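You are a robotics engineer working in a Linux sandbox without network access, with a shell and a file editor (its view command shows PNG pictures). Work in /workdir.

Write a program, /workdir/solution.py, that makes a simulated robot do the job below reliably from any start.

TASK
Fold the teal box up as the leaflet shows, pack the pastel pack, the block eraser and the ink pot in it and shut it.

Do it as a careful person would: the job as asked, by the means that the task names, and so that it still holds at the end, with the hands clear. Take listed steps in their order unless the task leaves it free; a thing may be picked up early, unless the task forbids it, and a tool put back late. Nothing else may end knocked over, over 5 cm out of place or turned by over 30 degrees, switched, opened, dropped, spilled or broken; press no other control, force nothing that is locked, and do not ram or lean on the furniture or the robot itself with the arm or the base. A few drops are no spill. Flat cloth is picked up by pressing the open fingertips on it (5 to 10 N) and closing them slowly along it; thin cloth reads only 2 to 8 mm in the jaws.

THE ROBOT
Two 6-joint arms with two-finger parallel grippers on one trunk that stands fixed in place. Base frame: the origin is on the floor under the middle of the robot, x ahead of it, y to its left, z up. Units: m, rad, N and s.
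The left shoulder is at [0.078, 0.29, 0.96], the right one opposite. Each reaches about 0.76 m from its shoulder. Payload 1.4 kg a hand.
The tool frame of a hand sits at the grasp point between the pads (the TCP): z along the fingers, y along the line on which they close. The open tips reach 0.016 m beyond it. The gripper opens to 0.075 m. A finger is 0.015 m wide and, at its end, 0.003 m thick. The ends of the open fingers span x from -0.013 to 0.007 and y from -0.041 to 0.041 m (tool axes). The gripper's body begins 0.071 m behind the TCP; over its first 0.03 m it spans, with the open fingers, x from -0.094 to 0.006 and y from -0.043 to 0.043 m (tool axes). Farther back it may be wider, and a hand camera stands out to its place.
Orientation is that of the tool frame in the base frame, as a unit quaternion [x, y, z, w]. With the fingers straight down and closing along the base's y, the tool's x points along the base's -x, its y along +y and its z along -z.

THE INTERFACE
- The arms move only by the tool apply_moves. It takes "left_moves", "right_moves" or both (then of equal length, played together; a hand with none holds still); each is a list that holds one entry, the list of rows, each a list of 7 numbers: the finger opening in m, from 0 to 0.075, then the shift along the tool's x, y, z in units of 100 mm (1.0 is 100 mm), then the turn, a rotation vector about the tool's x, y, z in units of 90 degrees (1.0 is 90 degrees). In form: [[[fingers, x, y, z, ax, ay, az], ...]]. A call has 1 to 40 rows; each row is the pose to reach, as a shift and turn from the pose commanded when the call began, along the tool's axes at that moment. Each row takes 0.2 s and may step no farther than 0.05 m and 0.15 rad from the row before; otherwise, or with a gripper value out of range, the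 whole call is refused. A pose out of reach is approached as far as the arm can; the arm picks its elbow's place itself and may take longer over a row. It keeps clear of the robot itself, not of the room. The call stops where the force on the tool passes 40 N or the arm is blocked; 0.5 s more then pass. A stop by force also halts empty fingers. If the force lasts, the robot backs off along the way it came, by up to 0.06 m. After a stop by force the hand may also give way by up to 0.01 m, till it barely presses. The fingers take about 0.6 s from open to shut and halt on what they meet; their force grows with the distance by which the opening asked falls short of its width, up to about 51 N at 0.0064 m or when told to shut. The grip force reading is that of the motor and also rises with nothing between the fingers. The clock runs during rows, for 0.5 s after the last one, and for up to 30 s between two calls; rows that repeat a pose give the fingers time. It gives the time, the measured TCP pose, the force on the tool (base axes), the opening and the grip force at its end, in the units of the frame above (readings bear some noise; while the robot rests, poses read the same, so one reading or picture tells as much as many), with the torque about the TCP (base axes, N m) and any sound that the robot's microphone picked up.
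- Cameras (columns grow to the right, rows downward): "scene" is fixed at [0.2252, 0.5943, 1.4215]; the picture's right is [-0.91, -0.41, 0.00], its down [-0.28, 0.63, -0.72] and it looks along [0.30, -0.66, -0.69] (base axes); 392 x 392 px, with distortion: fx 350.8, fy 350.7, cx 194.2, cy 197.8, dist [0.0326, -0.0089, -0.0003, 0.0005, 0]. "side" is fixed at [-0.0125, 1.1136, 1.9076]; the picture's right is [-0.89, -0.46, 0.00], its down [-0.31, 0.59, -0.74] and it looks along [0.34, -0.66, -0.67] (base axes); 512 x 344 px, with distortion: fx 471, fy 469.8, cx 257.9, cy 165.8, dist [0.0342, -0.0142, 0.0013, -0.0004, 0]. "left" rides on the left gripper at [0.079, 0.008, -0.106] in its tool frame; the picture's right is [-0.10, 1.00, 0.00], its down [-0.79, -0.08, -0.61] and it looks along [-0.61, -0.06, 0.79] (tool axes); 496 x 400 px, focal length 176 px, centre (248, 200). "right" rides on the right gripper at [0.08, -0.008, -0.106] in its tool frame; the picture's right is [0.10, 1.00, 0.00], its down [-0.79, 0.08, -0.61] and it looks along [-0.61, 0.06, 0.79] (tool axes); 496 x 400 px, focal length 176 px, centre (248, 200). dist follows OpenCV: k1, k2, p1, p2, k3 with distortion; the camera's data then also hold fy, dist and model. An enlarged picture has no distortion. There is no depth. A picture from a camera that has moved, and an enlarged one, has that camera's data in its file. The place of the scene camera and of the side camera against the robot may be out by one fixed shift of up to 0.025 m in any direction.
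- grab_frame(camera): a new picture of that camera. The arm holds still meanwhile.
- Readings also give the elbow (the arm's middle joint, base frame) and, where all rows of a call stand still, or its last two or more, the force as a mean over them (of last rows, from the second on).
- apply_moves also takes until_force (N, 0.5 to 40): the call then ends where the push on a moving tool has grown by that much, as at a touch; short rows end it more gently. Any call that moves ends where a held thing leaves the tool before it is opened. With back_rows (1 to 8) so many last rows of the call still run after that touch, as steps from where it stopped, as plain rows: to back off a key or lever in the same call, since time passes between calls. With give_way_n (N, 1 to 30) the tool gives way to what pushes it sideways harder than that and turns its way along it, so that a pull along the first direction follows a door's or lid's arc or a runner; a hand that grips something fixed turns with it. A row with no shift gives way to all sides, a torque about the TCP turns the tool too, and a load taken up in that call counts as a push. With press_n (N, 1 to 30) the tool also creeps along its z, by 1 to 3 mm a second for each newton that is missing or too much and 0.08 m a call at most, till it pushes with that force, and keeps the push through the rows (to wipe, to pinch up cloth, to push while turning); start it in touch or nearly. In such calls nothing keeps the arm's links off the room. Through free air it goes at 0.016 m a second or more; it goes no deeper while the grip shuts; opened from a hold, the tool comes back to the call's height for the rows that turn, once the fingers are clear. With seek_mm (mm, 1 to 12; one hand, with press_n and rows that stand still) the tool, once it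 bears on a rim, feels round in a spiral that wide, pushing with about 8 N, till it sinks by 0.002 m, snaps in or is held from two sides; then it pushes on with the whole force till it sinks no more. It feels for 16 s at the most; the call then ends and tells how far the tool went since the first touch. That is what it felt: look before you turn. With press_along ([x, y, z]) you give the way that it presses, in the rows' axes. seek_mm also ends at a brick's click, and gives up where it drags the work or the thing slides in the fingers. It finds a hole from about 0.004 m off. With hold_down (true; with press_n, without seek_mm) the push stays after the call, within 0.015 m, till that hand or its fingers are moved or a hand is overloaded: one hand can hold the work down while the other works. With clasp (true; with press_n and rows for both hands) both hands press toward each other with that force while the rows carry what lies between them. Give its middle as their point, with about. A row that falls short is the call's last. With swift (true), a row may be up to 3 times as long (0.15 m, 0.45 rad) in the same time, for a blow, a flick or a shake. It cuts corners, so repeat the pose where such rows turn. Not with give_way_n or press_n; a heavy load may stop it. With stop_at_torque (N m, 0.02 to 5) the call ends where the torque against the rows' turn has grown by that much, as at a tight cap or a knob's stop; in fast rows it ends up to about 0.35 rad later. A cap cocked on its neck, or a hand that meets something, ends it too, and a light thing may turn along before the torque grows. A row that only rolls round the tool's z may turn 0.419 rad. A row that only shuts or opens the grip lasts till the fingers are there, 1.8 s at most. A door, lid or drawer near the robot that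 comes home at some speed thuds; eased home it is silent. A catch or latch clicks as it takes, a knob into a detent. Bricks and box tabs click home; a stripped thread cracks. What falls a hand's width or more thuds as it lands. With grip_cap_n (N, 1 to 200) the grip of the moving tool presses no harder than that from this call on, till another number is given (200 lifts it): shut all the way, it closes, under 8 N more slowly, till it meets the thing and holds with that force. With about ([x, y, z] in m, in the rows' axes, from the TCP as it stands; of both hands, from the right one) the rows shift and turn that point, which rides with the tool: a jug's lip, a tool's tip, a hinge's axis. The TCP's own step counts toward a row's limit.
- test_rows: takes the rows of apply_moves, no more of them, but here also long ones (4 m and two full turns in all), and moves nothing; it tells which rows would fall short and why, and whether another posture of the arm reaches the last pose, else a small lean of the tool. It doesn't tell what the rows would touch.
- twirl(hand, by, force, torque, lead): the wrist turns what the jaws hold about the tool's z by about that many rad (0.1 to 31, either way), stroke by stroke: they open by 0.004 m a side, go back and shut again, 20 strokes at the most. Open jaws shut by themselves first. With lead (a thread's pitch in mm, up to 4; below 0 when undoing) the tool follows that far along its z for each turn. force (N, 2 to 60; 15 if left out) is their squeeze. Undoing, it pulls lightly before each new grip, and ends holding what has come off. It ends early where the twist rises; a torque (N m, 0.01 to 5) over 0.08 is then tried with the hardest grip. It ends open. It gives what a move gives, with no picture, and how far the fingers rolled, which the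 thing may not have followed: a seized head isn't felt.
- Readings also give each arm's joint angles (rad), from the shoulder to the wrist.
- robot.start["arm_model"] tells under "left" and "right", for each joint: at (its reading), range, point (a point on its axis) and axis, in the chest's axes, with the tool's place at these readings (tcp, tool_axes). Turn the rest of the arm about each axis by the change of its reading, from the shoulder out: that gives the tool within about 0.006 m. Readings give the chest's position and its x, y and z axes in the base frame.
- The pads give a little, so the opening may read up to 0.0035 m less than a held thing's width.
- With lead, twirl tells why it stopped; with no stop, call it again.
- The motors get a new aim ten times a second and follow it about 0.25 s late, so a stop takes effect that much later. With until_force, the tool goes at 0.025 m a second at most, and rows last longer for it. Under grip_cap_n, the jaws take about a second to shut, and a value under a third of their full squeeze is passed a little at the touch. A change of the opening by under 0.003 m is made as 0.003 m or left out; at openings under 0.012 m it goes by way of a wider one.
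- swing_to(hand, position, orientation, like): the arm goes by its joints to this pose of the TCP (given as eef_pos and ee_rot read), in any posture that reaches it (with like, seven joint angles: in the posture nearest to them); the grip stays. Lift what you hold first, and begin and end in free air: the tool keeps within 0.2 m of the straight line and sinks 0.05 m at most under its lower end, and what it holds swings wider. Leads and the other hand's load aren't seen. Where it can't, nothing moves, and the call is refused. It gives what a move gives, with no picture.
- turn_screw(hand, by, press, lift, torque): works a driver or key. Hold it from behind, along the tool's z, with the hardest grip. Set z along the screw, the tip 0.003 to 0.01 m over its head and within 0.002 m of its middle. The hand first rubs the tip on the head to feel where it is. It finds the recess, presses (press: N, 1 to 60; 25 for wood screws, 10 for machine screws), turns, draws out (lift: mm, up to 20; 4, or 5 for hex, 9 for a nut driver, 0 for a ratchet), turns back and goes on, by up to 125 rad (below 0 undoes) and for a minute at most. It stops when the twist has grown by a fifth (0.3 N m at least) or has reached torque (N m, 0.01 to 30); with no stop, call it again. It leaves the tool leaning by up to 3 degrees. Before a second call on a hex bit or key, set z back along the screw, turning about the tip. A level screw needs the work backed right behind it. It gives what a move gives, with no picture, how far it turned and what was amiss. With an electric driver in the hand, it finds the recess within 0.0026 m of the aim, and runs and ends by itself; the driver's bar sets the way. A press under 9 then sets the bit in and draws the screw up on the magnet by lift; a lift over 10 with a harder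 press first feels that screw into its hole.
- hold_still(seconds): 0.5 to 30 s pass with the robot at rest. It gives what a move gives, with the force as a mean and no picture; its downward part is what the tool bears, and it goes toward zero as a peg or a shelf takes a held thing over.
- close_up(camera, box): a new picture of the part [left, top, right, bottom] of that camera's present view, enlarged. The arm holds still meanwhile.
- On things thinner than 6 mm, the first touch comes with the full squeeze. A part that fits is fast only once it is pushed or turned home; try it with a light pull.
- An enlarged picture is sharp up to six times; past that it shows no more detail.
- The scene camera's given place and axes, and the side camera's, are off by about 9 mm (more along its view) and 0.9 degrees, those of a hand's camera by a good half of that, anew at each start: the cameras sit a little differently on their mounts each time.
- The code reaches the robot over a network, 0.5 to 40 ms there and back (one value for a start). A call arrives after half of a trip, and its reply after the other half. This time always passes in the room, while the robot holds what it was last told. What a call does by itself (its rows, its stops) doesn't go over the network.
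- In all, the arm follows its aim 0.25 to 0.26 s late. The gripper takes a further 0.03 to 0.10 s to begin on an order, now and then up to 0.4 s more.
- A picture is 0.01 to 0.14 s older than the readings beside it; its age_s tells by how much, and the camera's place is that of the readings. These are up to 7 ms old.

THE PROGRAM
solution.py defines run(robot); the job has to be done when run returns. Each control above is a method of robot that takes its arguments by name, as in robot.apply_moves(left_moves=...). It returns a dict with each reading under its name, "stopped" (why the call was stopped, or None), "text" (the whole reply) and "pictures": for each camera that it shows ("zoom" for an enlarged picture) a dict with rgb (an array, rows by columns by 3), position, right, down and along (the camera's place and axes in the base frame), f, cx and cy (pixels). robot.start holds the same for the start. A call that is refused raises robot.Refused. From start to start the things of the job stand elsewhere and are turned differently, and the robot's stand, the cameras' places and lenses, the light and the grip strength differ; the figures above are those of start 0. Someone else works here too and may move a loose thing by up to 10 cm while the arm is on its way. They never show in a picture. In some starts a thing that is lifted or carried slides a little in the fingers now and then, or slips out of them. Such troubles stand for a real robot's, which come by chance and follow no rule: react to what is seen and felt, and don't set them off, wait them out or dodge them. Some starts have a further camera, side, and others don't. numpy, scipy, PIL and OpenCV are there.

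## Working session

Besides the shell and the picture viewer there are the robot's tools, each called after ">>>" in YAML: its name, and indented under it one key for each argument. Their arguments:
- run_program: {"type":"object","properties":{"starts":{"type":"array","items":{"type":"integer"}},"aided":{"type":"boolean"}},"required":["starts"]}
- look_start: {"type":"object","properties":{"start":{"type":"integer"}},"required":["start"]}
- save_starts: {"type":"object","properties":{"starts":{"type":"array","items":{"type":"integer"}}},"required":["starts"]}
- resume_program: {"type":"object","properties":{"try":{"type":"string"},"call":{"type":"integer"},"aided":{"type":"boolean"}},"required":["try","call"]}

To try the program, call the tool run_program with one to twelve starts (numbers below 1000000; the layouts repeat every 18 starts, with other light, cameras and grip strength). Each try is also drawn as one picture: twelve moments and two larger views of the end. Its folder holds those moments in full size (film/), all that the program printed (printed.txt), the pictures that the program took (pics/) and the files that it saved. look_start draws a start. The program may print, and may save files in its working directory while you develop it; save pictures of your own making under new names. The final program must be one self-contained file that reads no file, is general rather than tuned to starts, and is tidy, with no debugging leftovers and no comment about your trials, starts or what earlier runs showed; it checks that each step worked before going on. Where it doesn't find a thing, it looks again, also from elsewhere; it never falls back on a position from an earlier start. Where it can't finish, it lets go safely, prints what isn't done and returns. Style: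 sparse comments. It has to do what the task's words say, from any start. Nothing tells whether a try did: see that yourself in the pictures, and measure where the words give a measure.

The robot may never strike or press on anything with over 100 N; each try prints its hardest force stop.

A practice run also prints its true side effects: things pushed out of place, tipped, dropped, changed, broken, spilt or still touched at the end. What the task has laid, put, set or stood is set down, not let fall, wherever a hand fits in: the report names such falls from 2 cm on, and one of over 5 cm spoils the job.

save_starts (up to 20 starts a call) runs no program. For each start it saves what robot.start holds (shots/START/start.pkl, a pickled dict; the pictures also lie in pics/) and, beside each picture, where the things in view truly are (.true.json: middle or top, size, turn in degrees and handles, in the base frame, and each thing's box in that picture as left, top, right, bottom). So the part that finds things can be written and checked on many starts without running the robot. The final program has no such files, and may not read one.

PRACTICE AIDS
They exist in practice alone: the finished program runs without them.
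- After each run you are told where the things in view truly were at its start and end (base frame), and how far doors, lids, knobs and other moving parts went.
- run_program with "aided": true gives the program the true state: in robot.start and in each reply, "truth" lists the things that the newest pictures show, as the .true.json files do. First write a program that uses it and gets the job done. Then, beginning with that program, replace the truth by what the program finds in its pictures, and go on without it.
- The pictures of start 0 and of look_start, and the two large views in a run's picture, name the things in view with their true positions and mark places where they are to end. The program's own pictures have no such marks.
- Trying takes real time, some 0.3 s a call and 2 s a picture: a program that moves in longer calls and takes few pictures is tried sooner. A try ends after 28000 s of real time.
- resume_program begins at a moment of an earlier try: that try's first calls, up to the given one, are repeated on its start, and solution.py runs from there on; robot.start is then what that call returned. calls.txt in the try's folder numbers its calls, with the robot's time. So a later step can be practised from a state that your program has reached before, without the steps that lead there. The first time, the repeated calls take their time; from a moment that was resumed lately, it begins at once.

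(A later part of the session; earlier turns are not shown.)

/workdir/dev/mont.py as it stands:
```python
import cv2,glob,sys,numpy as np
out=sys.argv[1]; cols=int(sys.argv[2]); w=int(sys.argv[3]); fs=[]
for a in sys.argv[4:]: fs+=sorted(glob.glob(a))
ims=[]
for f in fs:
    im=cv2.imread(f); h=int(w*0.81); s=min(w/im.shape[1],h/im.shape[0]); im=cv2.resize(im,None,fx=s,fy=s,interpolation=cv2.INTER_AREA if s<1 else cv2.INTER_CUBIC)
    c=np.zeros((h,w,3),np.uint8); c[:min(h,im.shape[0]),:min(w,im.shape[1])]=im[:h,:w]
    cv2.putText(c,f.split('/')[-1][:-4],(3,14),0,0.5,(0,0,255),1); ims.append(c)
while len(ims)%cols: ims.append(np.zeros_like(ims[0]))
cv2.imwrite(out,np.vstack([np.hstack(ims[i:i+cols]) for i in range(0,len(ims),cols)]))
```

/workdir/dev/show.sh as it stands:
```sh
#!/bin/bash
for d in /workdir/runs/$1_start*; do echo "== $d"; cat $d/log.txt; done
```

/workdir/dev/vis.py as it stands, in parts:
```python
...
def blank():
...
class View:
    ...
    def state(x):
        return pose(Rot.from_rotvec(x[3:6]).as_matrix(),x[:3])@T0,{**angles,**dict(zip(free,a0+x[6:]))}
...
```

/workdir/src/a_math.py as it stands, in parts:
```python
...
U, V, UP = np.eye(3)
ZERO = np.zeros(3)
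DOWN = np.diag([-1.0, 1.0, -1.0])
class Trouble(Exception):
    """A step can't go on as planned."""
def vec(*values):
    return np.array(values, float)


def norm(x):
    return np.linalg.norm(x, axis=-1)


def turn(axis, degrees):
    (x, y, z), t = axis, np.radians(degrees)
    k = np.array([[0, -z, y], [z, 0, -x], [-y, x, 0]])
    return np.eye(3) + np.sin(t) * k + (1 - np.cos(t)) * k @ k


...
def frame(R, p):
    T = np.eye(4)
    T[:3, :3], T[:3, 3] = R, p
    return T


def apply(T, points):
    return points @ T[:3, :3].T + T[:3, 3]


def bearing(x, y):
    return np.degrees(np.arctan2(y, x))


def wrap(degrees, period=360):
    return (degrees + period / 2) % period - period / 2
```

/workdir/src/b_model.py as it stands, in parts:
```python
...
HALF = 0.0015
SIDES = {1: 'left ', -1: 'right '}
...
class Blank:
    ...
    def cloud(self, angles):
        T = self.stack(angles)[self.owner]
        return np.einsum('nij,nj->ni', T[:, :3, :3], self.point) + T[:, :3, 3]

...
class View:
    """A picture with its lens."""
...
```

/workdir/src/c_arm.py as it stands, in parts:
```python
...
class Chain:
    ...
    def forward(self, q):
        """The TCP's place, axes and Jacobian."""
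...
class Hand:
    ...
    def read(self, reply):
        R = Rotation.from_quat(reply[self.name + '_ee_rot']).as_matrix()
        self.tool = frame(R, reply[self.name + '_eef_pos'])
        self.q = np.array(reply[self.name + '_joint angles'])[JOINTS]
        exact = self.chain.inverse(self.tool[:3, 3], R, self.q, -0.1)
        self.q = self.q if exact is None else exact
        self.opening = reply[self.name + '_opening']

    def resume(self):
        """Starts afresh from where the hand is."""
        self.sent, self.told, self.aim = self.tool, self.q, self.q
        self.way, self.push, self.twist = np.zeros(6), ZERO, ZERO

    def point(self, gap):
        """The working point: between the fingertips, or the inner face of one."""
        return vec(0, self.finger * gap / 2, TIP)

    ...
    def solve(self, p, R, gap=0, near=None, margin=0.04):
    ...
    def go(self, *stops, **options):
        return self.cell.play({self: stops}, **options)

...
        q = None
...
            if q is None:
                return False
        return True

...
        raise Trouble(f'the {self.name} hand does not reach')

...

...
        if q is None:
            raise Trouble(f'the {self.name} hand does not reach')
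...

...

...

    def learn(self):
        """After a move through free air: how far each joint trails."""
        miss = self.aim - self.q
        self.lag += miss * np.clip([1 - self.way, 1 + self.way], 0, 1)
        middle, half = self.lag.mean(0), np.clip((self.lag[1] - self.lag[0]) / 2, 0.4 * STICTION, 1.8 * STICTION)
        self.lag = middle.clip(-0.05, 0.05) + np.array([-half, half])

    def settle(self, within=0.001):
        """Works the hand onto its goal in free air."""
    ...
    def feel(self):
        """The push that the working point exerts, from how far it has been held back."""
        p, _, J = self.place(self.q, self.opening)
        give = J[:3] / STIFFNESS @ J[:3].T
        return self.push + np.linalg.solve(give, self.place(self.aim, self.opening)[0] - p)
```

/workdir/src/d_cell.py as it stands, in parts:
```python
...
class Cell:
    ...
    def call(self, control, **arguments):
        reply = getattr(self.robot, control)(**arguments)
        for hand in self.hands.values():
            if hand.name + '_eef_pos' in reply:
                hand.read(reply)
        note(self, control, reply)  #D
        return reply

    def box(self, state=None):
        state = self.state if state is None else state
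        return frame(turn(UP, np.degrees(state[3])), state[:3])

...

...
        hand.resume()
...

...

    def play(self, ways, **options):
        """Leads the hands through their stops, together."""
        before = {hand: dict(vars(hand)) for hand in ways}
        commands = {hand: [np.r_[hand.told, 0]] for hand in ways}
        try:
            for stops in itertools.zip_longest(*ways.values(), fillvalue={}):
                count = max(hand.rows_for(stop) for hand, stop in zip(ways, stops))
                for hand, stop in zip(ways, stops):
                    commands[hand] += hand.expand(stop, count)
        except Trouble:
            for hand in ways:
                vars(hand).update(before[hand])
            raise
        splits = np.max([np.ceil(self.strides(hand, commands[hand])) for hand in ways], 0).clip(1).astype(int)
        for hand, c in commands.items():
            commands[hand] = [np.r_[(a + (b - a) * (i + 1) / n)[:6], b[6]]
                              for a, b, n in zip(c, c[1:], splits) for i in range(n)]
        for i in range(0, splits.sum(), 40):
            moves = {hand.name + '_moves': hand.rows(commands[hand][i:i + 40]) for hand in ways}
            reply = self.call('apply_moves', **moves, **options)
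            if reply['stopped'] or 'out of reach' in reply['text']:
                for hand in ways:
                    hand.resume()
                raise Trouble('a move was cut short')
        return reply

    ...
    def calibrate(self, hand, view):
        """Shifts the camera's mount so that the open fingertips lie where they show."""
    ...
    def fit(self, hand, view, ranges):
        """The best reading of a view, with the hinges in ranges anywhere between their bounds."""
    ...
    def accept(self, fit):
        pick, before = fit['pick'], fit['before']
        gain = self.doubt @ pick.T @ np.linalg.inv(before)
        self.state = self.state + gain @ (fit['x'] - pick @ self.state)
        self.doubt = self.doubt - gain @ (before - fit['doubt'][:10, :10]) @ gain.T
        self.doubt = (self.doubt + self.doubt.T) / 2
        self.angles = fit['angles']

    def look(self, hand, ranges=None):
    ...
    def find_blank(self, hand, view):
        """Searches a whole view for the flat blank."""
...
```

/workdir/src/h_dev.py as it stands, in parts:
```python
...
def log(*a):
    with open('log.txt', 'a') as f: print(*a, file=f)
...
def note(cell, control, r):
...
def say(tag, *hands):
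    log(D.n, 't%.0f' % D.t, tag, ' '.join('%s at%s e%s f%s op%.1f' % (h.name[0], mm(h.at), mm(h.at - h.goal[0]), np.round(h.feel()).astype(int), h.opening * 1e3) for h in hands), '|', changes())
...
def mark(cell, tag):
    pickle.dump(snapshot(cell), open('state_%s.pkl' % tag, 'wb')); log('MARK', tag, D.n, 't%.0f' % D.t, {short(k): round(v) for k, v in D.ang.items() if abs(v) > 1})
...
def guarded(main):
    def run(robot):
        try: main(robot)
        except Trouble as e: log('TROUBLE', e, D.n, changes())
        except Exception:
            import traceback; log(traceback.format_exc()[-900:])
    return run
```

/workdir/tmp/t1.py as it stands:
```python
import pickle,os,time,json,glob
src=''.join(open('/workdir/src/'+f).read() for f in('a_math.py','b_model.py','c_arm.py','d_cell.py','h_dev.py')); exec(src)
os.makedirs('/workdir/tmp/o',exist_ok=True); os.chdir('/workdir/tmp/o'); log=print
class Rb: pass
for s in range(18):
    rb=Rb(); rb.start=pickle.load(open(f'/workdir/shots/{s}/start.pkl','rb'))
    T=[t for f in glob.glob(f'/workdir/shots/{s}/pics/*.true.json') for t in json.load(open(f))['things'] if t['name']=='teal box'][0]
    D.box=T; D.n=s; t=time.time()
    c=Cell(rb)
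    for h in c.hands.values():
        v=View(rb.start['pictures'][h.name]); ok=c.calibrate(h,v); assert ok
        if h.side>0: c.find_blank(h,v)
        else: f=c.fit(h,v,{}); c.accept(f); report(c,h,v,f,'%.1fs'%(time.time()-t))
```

```bash
cd /workdir/src && python3 - <<'E'
import re
s=open('d_cell.py').read()
a=s.index('    def anchor(self, hand):'); b=s.index('    def play(self')
s=s[:a]+'''    def anchor(self, hand, q):
        """Swings a hand to these joint angles, which also makes the commanded pose known."""
        p, R, _ = hand.chain.forward(q)
        self.call('swing_to', hand=hand.name, position=p.tolist(),
                  orientation=Rotation.from_matrix(R).as_quat().tolist(), like=np.insert(q, 2, 0).tolist())
        hand.resume()
        hand.sent, hand.told = frame(R, p), q

    def height(self):
        return max(self.blank.cloud(self.angles)[:, 2].max(), 0.06)

'''+s[b:]
open('d_cell.py','w').write(s)
s=open('c_arm.py').read()
s=s.replace('''    def learn(self):''','''    def reaches(self, poses, gap=0, margin=0.1):
        q = None
        for p, R in poses:
            q = self.solve(p, R, gap, q, margin)
            if q is None:
                return False
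        return True

    def above(self, p, R, gap, near):
        """The lowest way out of a pose that clears the box."""
        rise = max(0, self.cell.height() + 0.03 - p[2])
        home = apply(np.linalg.inv(self.cell.box()), self.chain.point[0]) - p
        for share in 0, 0.3, 0.6, 1:
            up = p + rise * (UP + share * home * [1, 1, 0] / norm(home[:2]))
            q = self.solve(up, R, gap, near)
            if q is not None:
                return up, q
        raise Trouble(f'the {self.name} hand does not reach')

    def leave(self):
        """Stops that take the load off and lift the hand clear."""
        stops = [dict(push=ZERO, twist=ZERO)] if norm(self.push) + norm(self.twist) else []
        up, q = self.above(*self.goal, self.gap, self.aim)
        return stops + [dict(p=up)] * int(norm(q - self.aim) > 0.005)

    def route(self, p, R, gap, finger=0):
        self.finger = finger
        q = self.solve(p, R, gap)
        if q is None:
            raise Trouble(f'the {self.name} hand does not reach')
        return self.leave() + [dict(q=self.above(p, R, gap, q)[1], gap=gap, grip=None), dict(p=p, R=R, pace=0.03)]

    def parked(self):
        self.finger, back = 0, np.linalg.inv(self.cell.box())
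        return self.solve(apply(back, vec(0.28, self.side * 0.4, 0.98)), back[:3, :3] @ DOWN)

    def park(self):
        if norm(self.aim - self.parked()) > 0.3:
            self.go(*self.leave(), dict(q=self.parked(), grip=None))

    def learn(self):''')
open('c_arm.py','w').write(s)
E
cat > e_job.py <<'E'
# ---------------------------------------------------------------- the job


class Job(Cell):

    def begin(self):
        views = {hand: View(self.robot.start['pictures'][hand.name]) for hand in self.hands.values()}
        for hand, view in views.items():
            self.calibrate(hand, view)
        left, right = views
        if not self.find_blank(left, views[left]):
            raise Trouble('the blank was not found')
        self.accept(self.fit(right, views[right], {}))
        for hand in views:
            self.anchor(hand, hand.parked())

    @property
    def ahead(self):
        """1 where the lid points away from the robot, else -1."""
        return 1 if np.cos(self.state[3]) > 0 else -1

    def facing(self, pitch=0, yaw=0):
        """Fingers down and square to the box, then rolled by yaw and tipped away from the robot by pitch."""
        return turn(V, -pitch * self.ahead) @ turn(UP, yaw + 90 * (1 - self.ahead)) @ DOWN

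    def hold(self, hand, spot, away, push):
        """Presses the box down at a spot with shut fingertips, leaning out of the other hand's way."""
        hand.finger = 0
        options = (turn(np.cross(UP, away), 22) @ self.facing(pitch) for pitch in range(0, 50, 5))
        R = next((R for R in options if hand.reaches([(spot, R), (spot + 0.06 * UP, R)], margin=0.2)), None)
        if R is None:
            raise Trouble(f'the {hand.name} hand does not reach')
        hand.go(*hand.route(spot + 0.025 * UP, R, 0))
        hand.settle(0.003)
        self.look(hand)
        hand.go(dict(p=spot, R=R, pace=0.012), dict(push=push * UP), dict(push=push))
        say('hold', hand)  #D

    def swing(self, hand, R, pivot, axis, out, last, radius, thrust, stride=8):
        """Leads a fingertip round a hinge to an angle. While thrust(angle) is over 0, it bears on a panel's edge."""
        for _ in range(40):
            arm = hand.at - pivot
            angle = wrap(bearing(arm @ out, arm @ np.cross(axis, out)) - 90) + 90
            r = norm(np.cross(arm, axis))
            to = min(angle + stride, last)
            axes = [np.array([e, np.cross(axis, e), axis]) for e in (turn(axis, a) @ out for a in (angle, to))]
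            felt = axes[0] @ hand.feel()
            say('swing %.0f r%.0f %s' % (angle, r * 1e3, np.round(felt, 1)), hand)  #D
            if thrust(angle) > 0 and r < radius(angle) - 0.008:
                return False
            if angle > last - 2:
                return True
            felt = np.clip(felt, [-5, 0, -2], [2, 8, 2])
            if thrust(to) > 0:
                felt[0] = -thrust(to)
            hand.aim, hand.push = hand.q, hand.feel()
            goal = pivot + axes[1][0] * (r if thrust(to) > 0 else radius(to))
            hand.go(dict(p=goal, R=R, push=felt @ axes[1], pace=0.003))
        return False

    def fold_side(self, s):
        name, out, axis = SIDES[s] + 'side', s * V, s * U
        worker, holder = self.hands[s * self.ahead], self.hands[-s * self.ahead]
        pivot = vec(0, s * 0.1015, HALF)
        worker.park()
        self.hold(holder, vec(0, -s * 0.04, 2 * HALF), -out, 5 * out - 22 * UP)
        worker.finger = worker.side
        options = (turn(axis, -10) @ self.facing(pitch) for pitch in range(0, 50, 5))
        R = next(R for R in options if worker.reaches(
            [(pivot + vec(0, s * v, w), R) for v, w in ((0.06, 0), (0.06, 0.06), (-0.03, 0.02), (0, 0.06))], 0.04, 0.2))
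        worker.go(*worker.route(pivot + 0.052 * out + 0.02 * UP, R, 0.04, worker.side))
        worker.settle(0.003)
        self.look(worker)
        edge = pivot + 0.0435 * out - HALF * UP
        worker.go(dict(p=edge + 0.008 * out, R=R, pace=0.01), dict(push=-5 * UP, rows=2))
        say('down', worker)  #D
        worker.go(dict(p=edge, pace=0.004), dict(push=-5 * UP - 10 * out, rows=4), dict(push=-10 * out, rows=2))
        say('edge', worker)  #D
        ok = self.swing(worker, R, pivot, axis, out, 130, lambda a: np.interp(a, [42, 54, 70], [0.044, 0.036, 0.032]),
                        lambda a: np.interp(a, [22, 40, 41], [10, 4, 0]))
        self.look(worker, {name: (100, 160)})
        self.call('hold_still', seconds=10)
        say('held', worker, holder)  #D
        worker.go(dict(push=ZERO), dict(p=pivot + 0.02 * out + 0.045 * UP, pace=0.01))
        worker.go(*worker.leave())
        self.look(worker, {name: (0, 100)})
        return ok


E
cat > /workdir/dev/b.sh <<'E'
#!/bin/bash
# b.sh experiment.py : dev build
cd /workdir && cat src/a_math.py src/b_model.py src/c_arm.py src/d_cell.py src/e_*.py src/h_dev.py $1 > solution.py && echo "run = guarded(main)" >> solution.py && python3 -c "import solution" && echo built
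E
chmod +x /workdir/dev/b.sh
cat > /workdir/dev/x1.py <<'E'
def main(robot):
    j = Job(robot); note(j, 'start', robot.start)
    j.begin()
    for h in j.hands.values(): log('anchored', np.round((h.told - h.q) * 1e3))
    j.fold_side(1)
    mark(j, 'side1')
    j.fold_side(-1)
    mark(j, 'sides')
E
cd /workdir && dev/b.sh dev/x1.py
```

```text
built
```

>>> run_program:
  starts: [0,17]
  aided: true

```text
start 0: the program ran to its end; ended at 89 s after 55 calls; force stops 0; side effects: kit box is still touched; picture: runs/024_start0/film.png
truly, at the start (base frame, m): teal box middle [0.411, 0.104, 0.741], turned -85.0 degrees; pastel pack middle [0.433, -0.11, 0.748], turned -36.0 degrees; teal box inside top [0.413, 0.104, 0.743], turned -85.0 degrees; block eraser middle [0.319, -0.12, 0.748], turned 38.0 degrees; ink pot middle [0.638, -0.056, 0.755], turned 167.0 degrees; teal box wall top middle [0.301, 0.094, 0.741], turned to -0.0 degrees (shut 90.0, open 0.0); teal box front wall middle [0.326, 0.096, 0.741], turned to -0.0 degrees (shut 90.0, open 0.0); teal box inner wall middle [0.276, 0.092, 0.741], turned to 0.0 degrees (shut 90.0, open 0.0); teal box left front ear middle [0.313, 0.219, 0.741], turned to -0.0 degrees (shut 90.0, open 0.0); teal box right front ear middle [0.334, -0.026, 0.741], turned to -0.0 degrees (shut 90.0, open 0.0); teal box left side middle [0.4, 0.227, 0.741], turned to 0.0 degrees (shut 90.0, open 0.0); teal box right side middle [0.422, -0.019, 0.741], turned to 0.0 degrees (shut 90.0, open 0.0); teal box back wall middle [0.496, 0.111, 0.741], turned to -0.0 degrees (shut 90.0, open 0.0); teal box left back ear middle [0.485, 0.234, 0.741], turned to 0.0 degrees (shut 90.0, open 0.0); teal box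 right back ear middle [0.506, -0.011, 0.741], turned to 0.0 degrees (shut 90.0, open 0.0); teal box lid middle [0.577, 0.118, 0.741], turned to -0.0 degrees (shut 90.0, open 0.0)
truly, at the end (base frame, m): teal box middle [0.411, 0.104, 0.741], turned -85.0 degrees; pastel pack middle [0.433, -0.11, 0.748], turned -36.0 degrees; teal box inside top [0.413, 0.104, 0.743], turned -85.0 degrees; block eraser middle [0.319, -0.12, 0.748], turned 38.0 degrees; ink pot middle [0.638, -0.056, 0.755], turned 167.0 degrees; teal box left side middle [0.4, 0.227, 0.745], turned to 8.4 degrees (shut 90.0, open 0.0); teal box front wall middle [0.325, 0.097, 0.742], turned to 0.0 degrees (shut 90.0, open 0.0); teal box back wall middle [0.496, 0.112, 0.741], turned to 0.0 degrees (shut 90.0, open 0.0); teal box right side middle [0.422, -0.019, 0.742], turned to 0.5 degrees (shut 90.0, open 0.0); teal box left back ear middle [0.485, 0.234, 0.745], turned to 0.0 degrees (shut 90.0, open 0.0); teal box left front ear middle [0.313, 0.219, 0.745], turned to 0.0 degrees (shut 90.0, open 0.0); teal box wall top middle [0.301, 0.094, 0.742], turned to 0.0 degrees (shut 90.0, open 0.0); teal box right back ear middle [0.507, -0.011, 0.742], turned to 0.0 degrees (shut 90.0, open 0.0); teal box right front ear middle [0.334, -0.026, 0.742], turned to 0.0 degrees (shut 90.0, open 0.0); teal box inner wall middle [0.276, 0.092, 0.742], turned to 0.0 degrees (shut 90.0, open 0.0); teal box lid middle [0.577, 0.119, 0.742], turned to -0.0 degrees (shut 90.0, open 0.0)
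truly, parts that move: teal box wall top turns from 90 (shut) to 0 (open) degrees: -0 at the start, -0 to -0 on the way, 0 at the end; teal box front wall turns from 90 (shut) to 0 (open) degrees: -0 at the start, -0 to -0 on the way, 0 at the end; teal box inner wall turns from 90 (shut) to 0 (open) degrees: 0 at the start, 0 to 0 on the way, 0 at the end; teal box left front ear turns from 90 (shut) to 0 (open) degrees: -0 at the start, -0 to -0 on the way, 0 at the end; teal box right front ear turns from 90 (shut) to 0 (open) degrees: -0 at the start, -0 to -0 on the way, 0 at the end; teal box left side turns from 90 (shut) to 0 (open) degrees: 0 at the start, 0 to 29 on the way, 8.4 at the end; teal box right side turns from 90 (shut) to 0 (open) degrees: 0 at the start, 0 to 8 on the way, 0.5 at the end; teal box back wall turns from 90 (shut) to 0 (open) degrees: -0 at the start, -0 to -0 on the way, 0 at the end

start 17: the program ran to its end; ended at 117 s after 84 calls; force stops 0; side effects: kit box is still touched; picture: runs/024_start17/film.png
truly, at the start (base frame, m): teal box middle [0.391, 0.117, 0.741], turned -77.0 degrees; pastel pack middle [0.288, -0.115, 0.748], turned 97.0 degrees; teal box inside top [0.393, 0.117, 0.743], turned -77.0 degrees; block eraser middle [0.521, -0.116, 0.748], turned -92.0 degrees; ink pot middle [0.432, -0.088, 0.755], turned -40.0 degrees; teal box right front ear middle [0.334, -0.023, 0.741], turned to -0.0 degrees (shut 90.0, open 0.0); teal box left front ear middle [0.277, 0.216, 0.741], turned to -0.0 degrees (shut 90.0, open 0.0); teal box front wall middle [0.308, 0.097, 0.741], turned to -0.0 degrees (shut 90.0, open 0.0); teal box wall top middle [0.283, 0.091, 0.741], turned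 to -0.0 degrees (shut 90.0, open 0.0); teal box inner wall middle [0.26, 0.086, 0.741], turned to 0.0 degrees (shut 90.0, open 0.0); teal box left side middle [0.362, 0.237, 0.741], turned to 0.0 degrees (shut 90.0, open 0.0); teal box right side middle [0.419, -0.003, 0.741], turned to 0.0 degrees (shut 90.0, open 0.0); teal box left back ear middle [0.445, 0.256, 0.741], turned to 0.0 degrees (shut 90.0, open 0.0); teal box back wall middle [0.474, 0.137, 0.741], turned to -0.0 degrees (shut 90.0, open 0.0); teal box right back ear middle [0.502, 0.017, 0.741], turned to 0.0 degrees (shut 90.0, open 0.0); folded red t-shirt middle [0.395, 0.42, 0.771], turned -89.0 degrees
truly, at the end (base frame, m): teal box middle [0.391, 0.118, 0.741], turned -76.0 degrees; pastel pack middle [0.288, -0.115, 0.748], turned 97.0 degrees; teal box inside top [0.393, 0.119, 0.743], turned -76.0 degrees; block eraser middle [0.521, -0.116, 0.748], turned -92.0 degrees; ink pot middle [0.432, -0.088, 0.755], turned -40.0 degrees; teal box left side middle [0.362, 0.238, 0.744], turned to 7.4 degrees (shut 90.0, open 0.0); teal box front wall middle [0.308, 0.098, 0.742], turned to 0.0 degrees (shut 90.0, open 0.0); teal box back wall middle [0.474, 0.138, 0.741], turned to 0.0 degrees (shut 90.0, open 0.0); teal box right side middle [0.42, -0.001, 0.742], turned to 0.1 degrees (shut 90.0, open 0.0); teal box left front ear middle [0.277, 0.217, 0.744], turned to 0.0 degrees (shut 90.0, open 0.0); teal box left back ear middle [0.445, 0.258, 0.744], turned to 0.0 degrees (shut 90.0, open 0.0); teal box wall top middle [0.283, 0.092, 0.742], turned to -0.0 degrees (shut 90.0, open 0.0); teal box right back ear middle [0.502, 0.019, 0.742], turned to 0.0 degrees (shut 90.0, open 0.0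); teal box right front ear middle [0.334, -0.022, 0.742], turned to 0.0 degrees (shut 90.0, open 0.0); teal box inner wall middle [0.26, 0.087, 0.742], turned to -0.0 degrees (shut 90.0, open 0.0); teal box lid middle [0.553, 0.157, 0.742], turned to -0.0 degrees (shut 90.0, open 0.0)
truly, parts that move: teal box right front ear turns from 90 (shut) to 0 (open) degrees: -0 at the start, -0 to -0 on the way, 0 at the end; teal box left front ear turns from 90 (shut) to 0 (open) degrees: -0 at the start, -0 to -0 on the way, 0 at the end; teal box front wall turns from 90 (shut) to 0 (open) degrees: -0 at the start, -0 to -0 on the way, 0 at the end; teal box wall top turns from 90 (shut) to 0 (open) degrees: -0 at the start, -0 to -0 on the way, -0 at the end; teal box inner wall turns from 90 (shut) to 0 (open) degrees: 0 at the start, 0 to 0 on the way, -0 at the end; teal box left side turns from 90 (shut) to 0 (open) degrees: 0 at the start, 0 to 25.2 on the way, 7.4 at the end; teal box right side turns from 90 (shut) to 0 (open) degrees: 0 at the start, 0 to 13.7 on the way, 0.1 at the end; teal box left back ear turns from 90 (shut) to 0 (open) degrees: 0 at the start, 0 to 0 on the way, 0 at the end
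```

```bash
cd /workdir && dev/show.sh 024 | cut -c1-170
```

```text
== /workdir/runs/024_start0
0 look l 355 0.98 at [-102   43  257] e [0 0 0] box 0.420 0.106 6 [(355, np.float64(0.98)), (130, np.float64(0.39))] | box 0.411 0.104 5 t0
anchored [  1. -15.  13.   4.  -8. -10.]
anchored [ -2. -19.  18.  -1.  -2. -47.]
  settle right 7.4 [ -9.   7. -17.   4.   9. -12.] [ 1.     1.     1.    -1.    -1.     0.996] [ -4.  25.  -1. -16. -13.  10.] [0.65 1.03 1.1  0.79 1.23 0.6 ]
  settle right 6.1 [ 5. -5.  1. -9. -9. 13.] [-1.  1. -1.  1.  1. -1.] [ -2.  20. -15.  11.  13.  -9.] [0.64 1.05 1.08 0.81 1.25 0.57]
  settle right 5.2 [ 1. -2. 20. -9. -7.  5.] [ 1. -1. -1. -1. -1.  1.] [  1. -20.   5. -25. -20.  16.] [0.64 1.04 1.06 0.81 1.25 0.58]
  settle right 9.7 [ 3. -2. 19. 11.  8. -2.] [ 1. -1.  1. -1. -1.  1.] [  3. -23.  27. -13. -11.  14.] [0.64 1.04 1.06 0.79 1.23 0.59]
8 look r 220 0.91 at [  0 -41  30] e [-1 -1 -1] box 0.414 0.102 4 | 
9 t14 hold r at[ -7 -45  -2] e[-7 -5 -5] f[  1   5 -21] op0.0 | 
  settle left 6.9 [ -4.  -0.  -9.  -7.  10. -12.] [ 1.  1.  1. -1. -1.  1.] [  1.  18.   7. -27. -12.  10.] [0.07 0.68 1.78 0.74 1.39 0.18]
  settle left 5.6 [ 2. -2.  0. 18. -9. 15.] [-1.  1. -1. -1.  1. -1.] [ -3.  15. -16.  -9.  13.  -7.] [0.06 0.68 1.77 0.71 1.41 0.15]
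  settle left 1.5 [ 1.  0.  2. -9.  2. -0.] [ 1. -1. -1.  1. -1.  1.] [  2. -18. -14.  11. -10.  10.] [0.06 0.68 1.77 0.74 1.4  0.16]
13 look l 213 0.86 at [ -7 156  19] e [-1  0  1] box 0.416 0.100 3 | 
14 t20 down l at[ -2 154   0] e[-2  1  0] f[ 0  0 -5] op40.3 | 
15 t22 edge l at[ -1 141   0] e[-1 -4  0] f[ 0 -9  0] op41.2 | 
15 t22 swing -2 r39 [-9.  -0.3  0.2] l at[ -1 141   0] e[-1 -4  0] f[ 0 -9  0] op41.2 | 
16 t23 swing -2 r39 [-9.6  1.5  0.1] l at[ -1 141   0] e[-1  0 -5] f[  0 -10   2] op41.2 | 
17 t24 swing 0 r39 [-9.8  2.7  0.2] l at[ -1 141   2] e[-1  0 -4] f[  0 -10   3] op41.2 | LS 2
18 t25 swing 4 r39 [-9.8  3.4  0.2] l at[ -1 140   4] e[-1  0 -3] f[  0 -10   3] op41.2 | LS 5
19 t26 swing 8 r39 [-9.9  4.1  0.2] l at[ -1 140   7] e[-1  1 -3] f[  0 -10   3] op41.4 | LS 8
20 t27 swing 10 r39 [-9.8  5.   0.3] l at[ -1 140   8] e[-1  1 -4] f[  0 -11   3] op41.4 | LS 10
21 t28 swing 14 r39 [-9.9  5.6  0.3] l at[ -1 139  11] e[-1  1 -3] f[  0 -11   3] op41.4 | LS 14
22 t29 swing 17 r38 [-9.8  6.2  0.4] l at[ -1 138  13] e[-1  1 -3] f[  0 -11   3] op41.4 | LS 17
23 t30 swing 22 r39 [-9.1  6.4  0.5] l at[ -1 138  16] e[-1  1 -2] f[  0 -11   3] op41.4 | LS 22
24 t31 swing 30 r39 [-7.4  6.2  0.6] l at[ -1 136  21] e[-1  0  0] f[  1 -10   2] op41.2 | LS 29
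25 t32 swing 98 r32 [2.  0.3 0.4] l at[ 6 97 33] e[  6 -36   7] f[ 0 -1  2] op40.3 | LS 8
26 t33 swing 112 r40 [-0.8  0.5 -0. ] l at[ 6 87 39] e[ 6 -6  7] f[ 0  0 -1] op40.3 | 
27 t34 swing 116 r32 [-1.1  1.  -0. ] l at[ 0 88 30] e[0 2 1] f[ 0  0 -1] op40.3 | 
28 t35 swing 121 r32 [-1.4  1.4  0.2] l at[-2 85 29] e[-2  1  1] f[ 0  0 -2] op40.3 | 
29 t36 swing 131 r30 [-0.7  0.8  0.2] l at[-1 82 24] e[-1  0 -2] f[ 0  0 -1] op40.3 | 
30 look l 104 0.90 at [-3 81 23] e [-1  0 -2] box 0.417 0.098 3 LS 100(8) | 
31 t47 held l at[-1 80 23] e[ 1 -1 -2] f[ 0  0 -1] op40.3 r at[ -7 -45  -2] e[-7 -4 -5] f[  1   5 -21] op0.0 | 
34 look l 206 0.91 at [  7 120  91] e [5 0 1] box 0.417 0.099 3 | 
MARK side1 34 t49 {'LS': 8}
  settle left 4.0 [  1.   3.   3. -22.  -6.   1.] [ 1.  1.  1. -1. -1.  1.] [  2.  18.  10. -31. -17.  11.] [0.2  0.73 1.7  0.7  1.21 0.32]
  settle left 4.5 [ 0. -0.  1. 17. -0. -0.] [ 1.  1.  1. -1. -1.  1.] [  2.  18.  11. -13. -17.  10.] [0.2  0.73 1.7  0.66 1.2  0.32]
  settle left 1.2 [ 2.  1. -5.  2.  5. -1.] [ 1.  1.  1.  1. -1.  1.] [  4.  19.   6.  13. -12.   9.] [0.2  0.73 1.71 0.67 1.2  0.33]
39 look l 262 0.92 at [-1 41 29] e [-1  0  0] box 0.417 0.099 3 | 
40 t61 hold l at[ 0 42  1] e[ 0  2 -2] f[  0  -5 -22] op0.0 | 
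  settle right 11.5 [ -6.  -5. -14. -15.   0.  -1.] [ 1.     1.     1.    -1.    -1.     0.999] [ -3.  15.  13. -28. -11.  13.] [0.55 0.95 1.27 0.87 1.39 0.45]
  settle right 4.8 [-5.  0. -0. 16.  0. -8.] [-1.    -1.    -1.    -1.    -1.     0.999] [-10. -22.  -5. -12. -11.   6.] [0.55 0.94 1.25 0.84 1.39 0.46]
  settle right 1.5 [-1.  0.  0.  5. -1. -5.] [-1. -1. -1.  1. -1. -1.] [-11. -22.  -4.  16. -12. -15.] [0.54 0.94 1.25 0.85 1.39 0.45]
44 look r 155 0.89 at [   0 -149   22] e [1 1 0] box 0.417 0.099 3 | 
45 t68 down r at[   0 -156   -2] e[ 0 -3 -2] f[ 0  0 -4] op39.8 | 
46 t71 edge r at[  -1 -138    0] e[-1  7  0] f[0 9 0] op40.6 | 
46 t71 swing -2 r37 [-8.8  0.  -0.3] r at[  -1 -138    0] e[-1  7  0] f[0 9 0] op40.6 | 
47 t72 swing 1 r37 [-9.6  0.3 -0.3] r at[  -1 -138    2] e[-1  0 -3] f[ 0 10  0] op40.9 | RS 3
48 t73 swing 2 r36 [-9.6  0.7 -0.4] r at[  -1 -138    3] e[-1  0 -4] f[ 0 10  0] op40.9 | 
49 t74 swing 5 r36 [-9.6  1.  -0.4] r at[  -1 -138    4] e[-1  0 -4] f[ 0 10  0] op40.9 | RS 6
50 t74 swing 6 r36 [-9.6  1.3 -0.4] r at[  -1 -137    5] e[-1  0 -4] f[ 0 10  0] op40.9 | 
51 look r 61 0.50 at [  -1 -137    5] e [-1  0 -4] box 0.417 0.099 3 RS 136(6) | 
52 t86 held r at[  -1 -137    7] e[-1  0 -3] f[ 0 10  0] op40.9 l at[ 0 41  1] e[ 0  1 -2] f[  0  -5 -21] op0.0 | RS 8
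55 look r 205 0.94 at [   5 -126   85] e [ 4 -2 -1] box 0.417 0.099 3 RS 7(0) | RS 0
MARK sides 55 t89 {'LS': 8}
== /workdir/runs/024_start17
0 look l 346 0.96 at [-80  71 263] e [0 0 0] box 0.380 0.107 14 [(346, np.float64(0.96)), (126, np.float64(0.39))] | box 0.391 0.117 13 t0
anchored [  1. -17.   8.  -5.  -1.  -8.]
anchored [ -3. -12.  10.  15.   1. -51.]
  settle right 5.9 [ -5.   6. -16.  -1.   8. -11.] [ 1.     1.     1.    -1.    -1.     0.994] [  0.  24.  -0. -21. -14.  11.] [0.72 1.11 0.99 0.92 1.23 0.44]
  settle right 4.3 [ 3. -3.  7.  6. -5. 12.] [-1.  1. -1. -1.  1. -1.] [ -2.  21.  -9. -15.  17. -10.] [0.71 1.12 0.97 0.92 1.24 0.42]
  settle right 1.9 [  0.  -0.   4. -12.  -2.  -0.] [ 1. -1.  1.  1. -1.  1.] [  1. -18.   5.   8. -16.  10.] [0.71 1.12 0.97 0.94 1.24 0.43]
6 look r 112 0.50 at [ -2 -41  28] e [-2 -1  1] box 0.382 0.117 16 | 
7 t12 hold r at[ -1 -38   6] e[-1  2  3] f[  0   5 -23] op0.0 | 
  settle left 8.1 [ -6.  -6.  -8.  -6.  13. -12.] [ 1.  1.  1. -1. -1.  1.] [ -1.  12.   8. -26.  -9.  10.] [0.07 0.47 2.13 0.47 1.42 0.31]
  settle left 7.6 [  1.  -2.   5.  19. -12.  12.] [-1. -1. -1. -1.  1. -1.] [ -4. -20. -11.  -7.  10. -10.] [0.06 0.46 2.12 0.45 1.45 0.29]
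  settle left 4.2 [  0.  -0.  -0. -15.  -4.  -5.] [-1. -1.  1.  1. -1.  1.] [ -5. -21.   8.   5. -13.   5.] [0.06 0.46 2.13 0.48 1.44 0.31]
  settle left 2.1 [ 1.  1. -1. -7.  3.  5.] [-1. -1.  1. -1. -1. -1.] [ -3. -20.   7. -16. -10.  -6.] [0.06 0.46 2.13 0.47 1.43 0.29]
12 look l 216 0.87 at [ -7 153  21] e [-2  1  0] box 0.381 0.122 16 | 
13 t20 down l at[ -2 153  -1] e[-2  0 -1] f[ 0  0 -4] op39.9 | 
14 t22 edge l at[  0 140   0] e[ 0 -5  0] f[ 0 -9  0] op40.8 | 
14 t22 swing -2 r38 [-8.7  0.2  0.2] l at[  0 140   0] e[ 0 -5  0] f[ 0 -9  0] op40.8 | 
15 t23 swing 1 r38 [-9.4  2.4  0.1] l at[  0 139   2] e[ 0  0 -4] f[ 0 -9  2] op41.0 | LS 1
16 t24 swing 6 r37 [-9.7  3.3  0. ] l at[  0 139   5] e[ 0  0 -2] f[  0 -10   2] op41.0 | LS 6
17 t25 swing 10 r37 [-9.6  4.5 -0.1] l at[  1 138   8] e[ 1  1 -3] f[  0 -10   3] op41.0 | LS 10
18 t26 swing 15 r37 [-9.6  5.5 -0.2] l at[  1 138  11] e[ 1  0 -2] f[  0 -11   3] op41.1 | LS 14
19 t27 swing 18 r38 [-9.4  6.8 -0.4] l at[  1 137  13] e[ 1  1 -3] f[  0 -11   4] op41.1 | LS 16
20 t28 swing 27 r38 [-8.8  6.4 -0.4] l at[  1 135  19] e[1 0 1] f[  0 -11   2] op41.0 | LS 25
21 t28 swing 96 r31 [ 1.5  1.3 -0. ] l at[ 7 98 33] e[  7 -34   9] f[ 0 -1  1] op39.9 | LS 7
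22 t30 swing 116 r40 [-0.9  0.7 -0.1] l at[ 5 84 38] e[  5 -10   5] f[ 0  0 -1] op39.9 | 
23 t31 swing 120 r30 [-0.7  1.1 -0. ] l at[-2 86 28] e[-2  3  0] f[ 0 -1 -1] op39.9 | 
24 t32 swing 127 r31 [-0.4  1.1 -0.1] l at[ 0 83 26] e[ 0  1 -1] f[ 0 -1 -1] op39.9 | 
25 t33 swing 129 r32 [-0.3  1.2 -0.1] l at[ 0 82 26] e[0 1 0] f[ 0 -1 -1] op39.9 | 
26 look l 85 0.79 at [ 2 82 26] e [0 1 0] box 0.381 0.122 16 LS 160(7) | 
27 t44 held l at[ 2 81 26] e[1 0 0] f[ 0 -1 -1] op39.9 r at[ -6 -36   6] e[-1  2  3] f[  0   5 -23] op0.0 | 
30 look l 223 0.91 at [  4 118  91] e [ 6 -3  1] box 0.380 0.123 16 LS -7(7) | 
MARK side1 30 t46 {'LS': 7}
  settle left 1.4 [  3.  -1.   5. -11.  -2.  -2.] [ 1.     1.     1.    -1.    -0.999  1.   ] [  3.  12.  11. -27. -12.   6.] [0.2  0.53 2.05 0.36 1.25 0.48]
33 look l 202 0.74 at [ 3 42 26] e [0 1 1] box 0.381 0.123 15 LS -6(7) | 
34 t57 hold l at[-2 43 -2] e[-2  3 -5] f[  0  -4 -19] op0.0 | 
  settle right 5.0 [ -7.   3. -13.   7.   6.   3.] [ 1.     1.     1.    -1.    -1.     0.997] [ -6.  24.  -8.  -8. -10.  14.] [0.6  1.04 1.09 0.99 1.42 0.29]
  settle right 2.5 [ -1.   1. -10.   9.  -7.  -1.] [-1.  1. -1.  1.  1.  1.] [ -7.  25. -26.  17.  10.  13.] [0.6  1.04 1.09 0.99 1.43 0.29]
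37 look r 146 0.72 at [ -12 -150   17] e [-1 -1 -2] box 0.384 0.128 15 LS -6(7) | 
38 t63 down r at[  -1 -154    1] e[-1 -1  1] f[ 0  0 -5] op39.9 | 
39 t66 edge r at[  -2 -139    3] e[-2  6  3] f[ 0  9 -1] op40.6 | 
39 t66 swing 2 r37 [-9.  -0.4 -0.4] r at[  -2 -139    3] e[-2  6  3] f[ 0  9 -1] op40.6 | 
40 t67 swing 6 r37 [-9.7  0.1 -0.4] r at[  -1 -139    5] e[-1  0 -2] f[ 0 10 -1] op41.0 | RS 3
41 t68 swing 9 r37 [-9.7  0.2 -0.5] r at[  -1 -138    7] e[-1 -1 -3] f[ 0 10 -1] op41.0 | RS 5
42 t68 swing 9 r37 [-9.6  0.3 -0.5] r at[  -1 -138    7] e[-1 -1 -5] f[ 0 10 -1] op41.0 | 
43 t70 swing 9 r37 [-9.6  0.5 -0.5] r at[  -1 -138    8] e[-1 -1 -5] f[ 0 10 -1] op41.0 | 
44 t70 swing 9 r37 [-9.6  0.6 -0.4] r at[  -1 -138    8] e[-1 -1 -5] f[ 0 10 -1] op41.0 | 
45 t71 swing 10 r37 [-9.6  0.8 -0.4] r at[  -1 -138    8] e[-1 -1 -5] f[ 0 10 -1] op41.0 | 
46 t72 swing 10 r37 [-9.6  0.9 -0.4] r at[  -1 -138    8] e[-1 -1 -5] f[ 0 10 -1] op41.0 | 
47 t73 swing 11 r37 [-9.7  1.  -0.4] r at[  -1 -138    9] e[-1 -1 -4] f[ 0 10 -1] op41.0 | RS 7
48 t74 swing 12 r37 [-9.7  1.2 -0.4] r at[  -1 -138    9] e[-1 -1 -5] f[ 0 10 -1] op41.0 | 
49 t75 swing 11 r37 [-9.7  1.3 -0.3] r at[  -1 -138    9] e[-1 -1 -5] f[ 0 10 -1] op41.0 | 
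50 t76 swing 12 r37 [-9.7  1.4 -0.3] r at[  -1 -138    9] e[-1 -1 -5] f[ 0 10 -1] op41.0 | 
51 t77 swing 12 r37 [-9.7  1.5 -0.3] r at[  -1 -138    9] e[-1 -1 -5] f[ 0 10  0] op41.0 | 
52 t78 swing 12 r37 [-9.7  1.6 -0.3] r at[  -1 -138    9] e[-1 -1 -5] f[ 0 10  0] op41.0 | 
53 t79 swing 12 r37 [-9.8  1.7 -0.3] r at[  -1 -138    9] e[-1 -1 -5] f[ 0 10  0] op41.0 | 
54 t80 swing 12 r37 [-9.7  1.8 -0.3] r at[  -1 -138    9] e[-1 -1 -5] f[ 0 10  0] op41.0 | 
55 t81 swing 12 r37 [-9.8  1.9 -0.3] r at[  -1 -138    9] e[-1 -1 -5] f[ 0 10  0] op41.0 | 
56 t82 swing 12 r37 [-9.8  2.  -0.3] r at[  -1 -138    9] e[-1 -1 -5] f[ 0 10  0] op41.0 | 
57 t83 swing 12 r37 [-9.8  2.1 -0.3] r at[  -1 -138    9] e[-1 -1 -5] f[ 0 10  0] op41.0 | 
58 t84 swing 12 r37 [-9.8  2.2 -0.3] r at[  -1 -138    9] e[-1 -1 -5] f[ 0 10  0] op41.0 | 
59 t84 swing 12 r37 [-9.8  2.3 -0.3] r at[  -1 -138    9] e[-1 -1 -5] f[ 0 10  0] op41.0 | 
60 t86 swing 12 r37 [-9.8  2.4 -0.3] r at[  -1 -138    9] e[-1 -1 -5] f[ 0 10  0] op41.0 | 
61 t86 swing 12 r37 [-9.8  2.4 -0.3] r at[  -1 -138    9] e[-1 -1 -5] f[ 0 10  0] op41.0 | 
62 t87 swing 13 r37 [-9.8  2.5 -0.3] r at[  -1 -138   10] e[-1 -1 -5] f[ 0 10  0] op41.0 | 
63 t88 swing 13 r37 [-9.8  2.6 -0.3] r at[  -1 -138   10] e[-1 -1 -5] f[ 0 10  0] op41.0 | 
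64 t89 swing 13 r37 [-9.9  2.7 -0.3] r at[  -1 -138   10] e[-1 -1 -5] f[ 0 10  0] op41.0 | 
65 t90 swing 13 r37 [-9.9  2.8 -0.2] r at[  -1 -138   10] e[-1 -1 -5] f[ 0 10  0] op41.0 | RS 8
66 t91 swing 15 r37 [-9.9  2.8 -0.2] r at[  -1 -137   11] e[-1 -1 -4] f[ 0 10  0] op41.0 | RS 10
67 t92 swing 15 r37 [-9.6  2.8 -0.1] r at[  -1 -137   11] e[-1 -2 -5] f[ 0 10  0] op41.0 | 
68 t93 swing 15 r37 [-9.6  2.9 -0.1] r at[  -1 -137   11] e[-1 -2 -5] f[ 0 10  0] op41.0 | 
69 t94 swing 15 r37 [-9.6  3.  -0.1] r at[  -1 -137   11] e[-1 -2 -5] f[ 0 10  0] op41.0 | 
70 t95 swing 15 r37 [-9.5  3.1 -0.1] r at[  -1 -137   11] e[-1 -2 -5] f[ 0 10  1] op41.0 | 
71 t96 swing 15 r37 [-9.5  3.2 -0. ] r at[  -1 -137   11] e[-1 -2 -5] f[ 0 10  1] op41.0 | 
72 t97 swing 15 r37 [-9.5  3.3 -0. ] r at[  -1 -137   11] e[-1 -2 -5] f[ 0 10  1] op41.0 | 
73 t98 swing 15 r37 [-9.5  3.3 -0. ] r at[  -1 -137   11] e[-1 -2 -5] f[ 0 10  1] op41.0 | 
74 t99 swing 16 r37 [-9.5  3.4  0. ] r at[  -1 -137   11] e[-1 -2 -5] f[ 0 10  1] op41.0 | 
75 t100 swing 16 r37 [-9.4  3.5  0. ] r at[  -1 -137   11] e[-1 -2 -5] f[ 0 10  1] op41.0 | 
76 t100 swing 16 r37 [-9.5  3.6  0. ] r at[  -1 -137   12] e[-1 -2 -4] f[ 0 10  1] op41.0 | 
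77 t102 swing 17 r37 [-9.2  3.7  0.1] r at[  -1 -137   12] e[-1 -2 -4] f[ 0 10  1] op41.0 | RS 12
78 t102 swing 17 r37 [-9.   3.8  0.1] r at[  -1 -137   12] e[-1 -2 -5] f[ 0 10  1] op41.0 | 
80 look r 45 0.34 at [   0 -137   13] e [-1 -2 -5] box 0.384 0.128 15 LS -6(7) RS 137(12) | 
81 t114 held r at[   0 -137   14] e[-1 -1 -3] f[ 0 10  1] op41.0 l at[-2 43 -2] e[-2  3 -5] f[  0  -5 -19] op0.0 | box 0.391 0.118 14 t0 RS 14
84 look r 192 0.75 at [   7 -124   90] e [ 7 -1  1] box 0.385 0.129 15 LS -6(7) | RS 0
MARK sides 84 t117 {'LS': 7}
```

```bash
cd /workdir && python3 dev/mont.py tmp/a.png 2 900 runs/024_start17/fit_006.jpg runs/024_start17/fit_030.jpg runs/024_start17/fit_037.jpg runs/024_start0/fit_055.jpg
```

```text
(no output)
```

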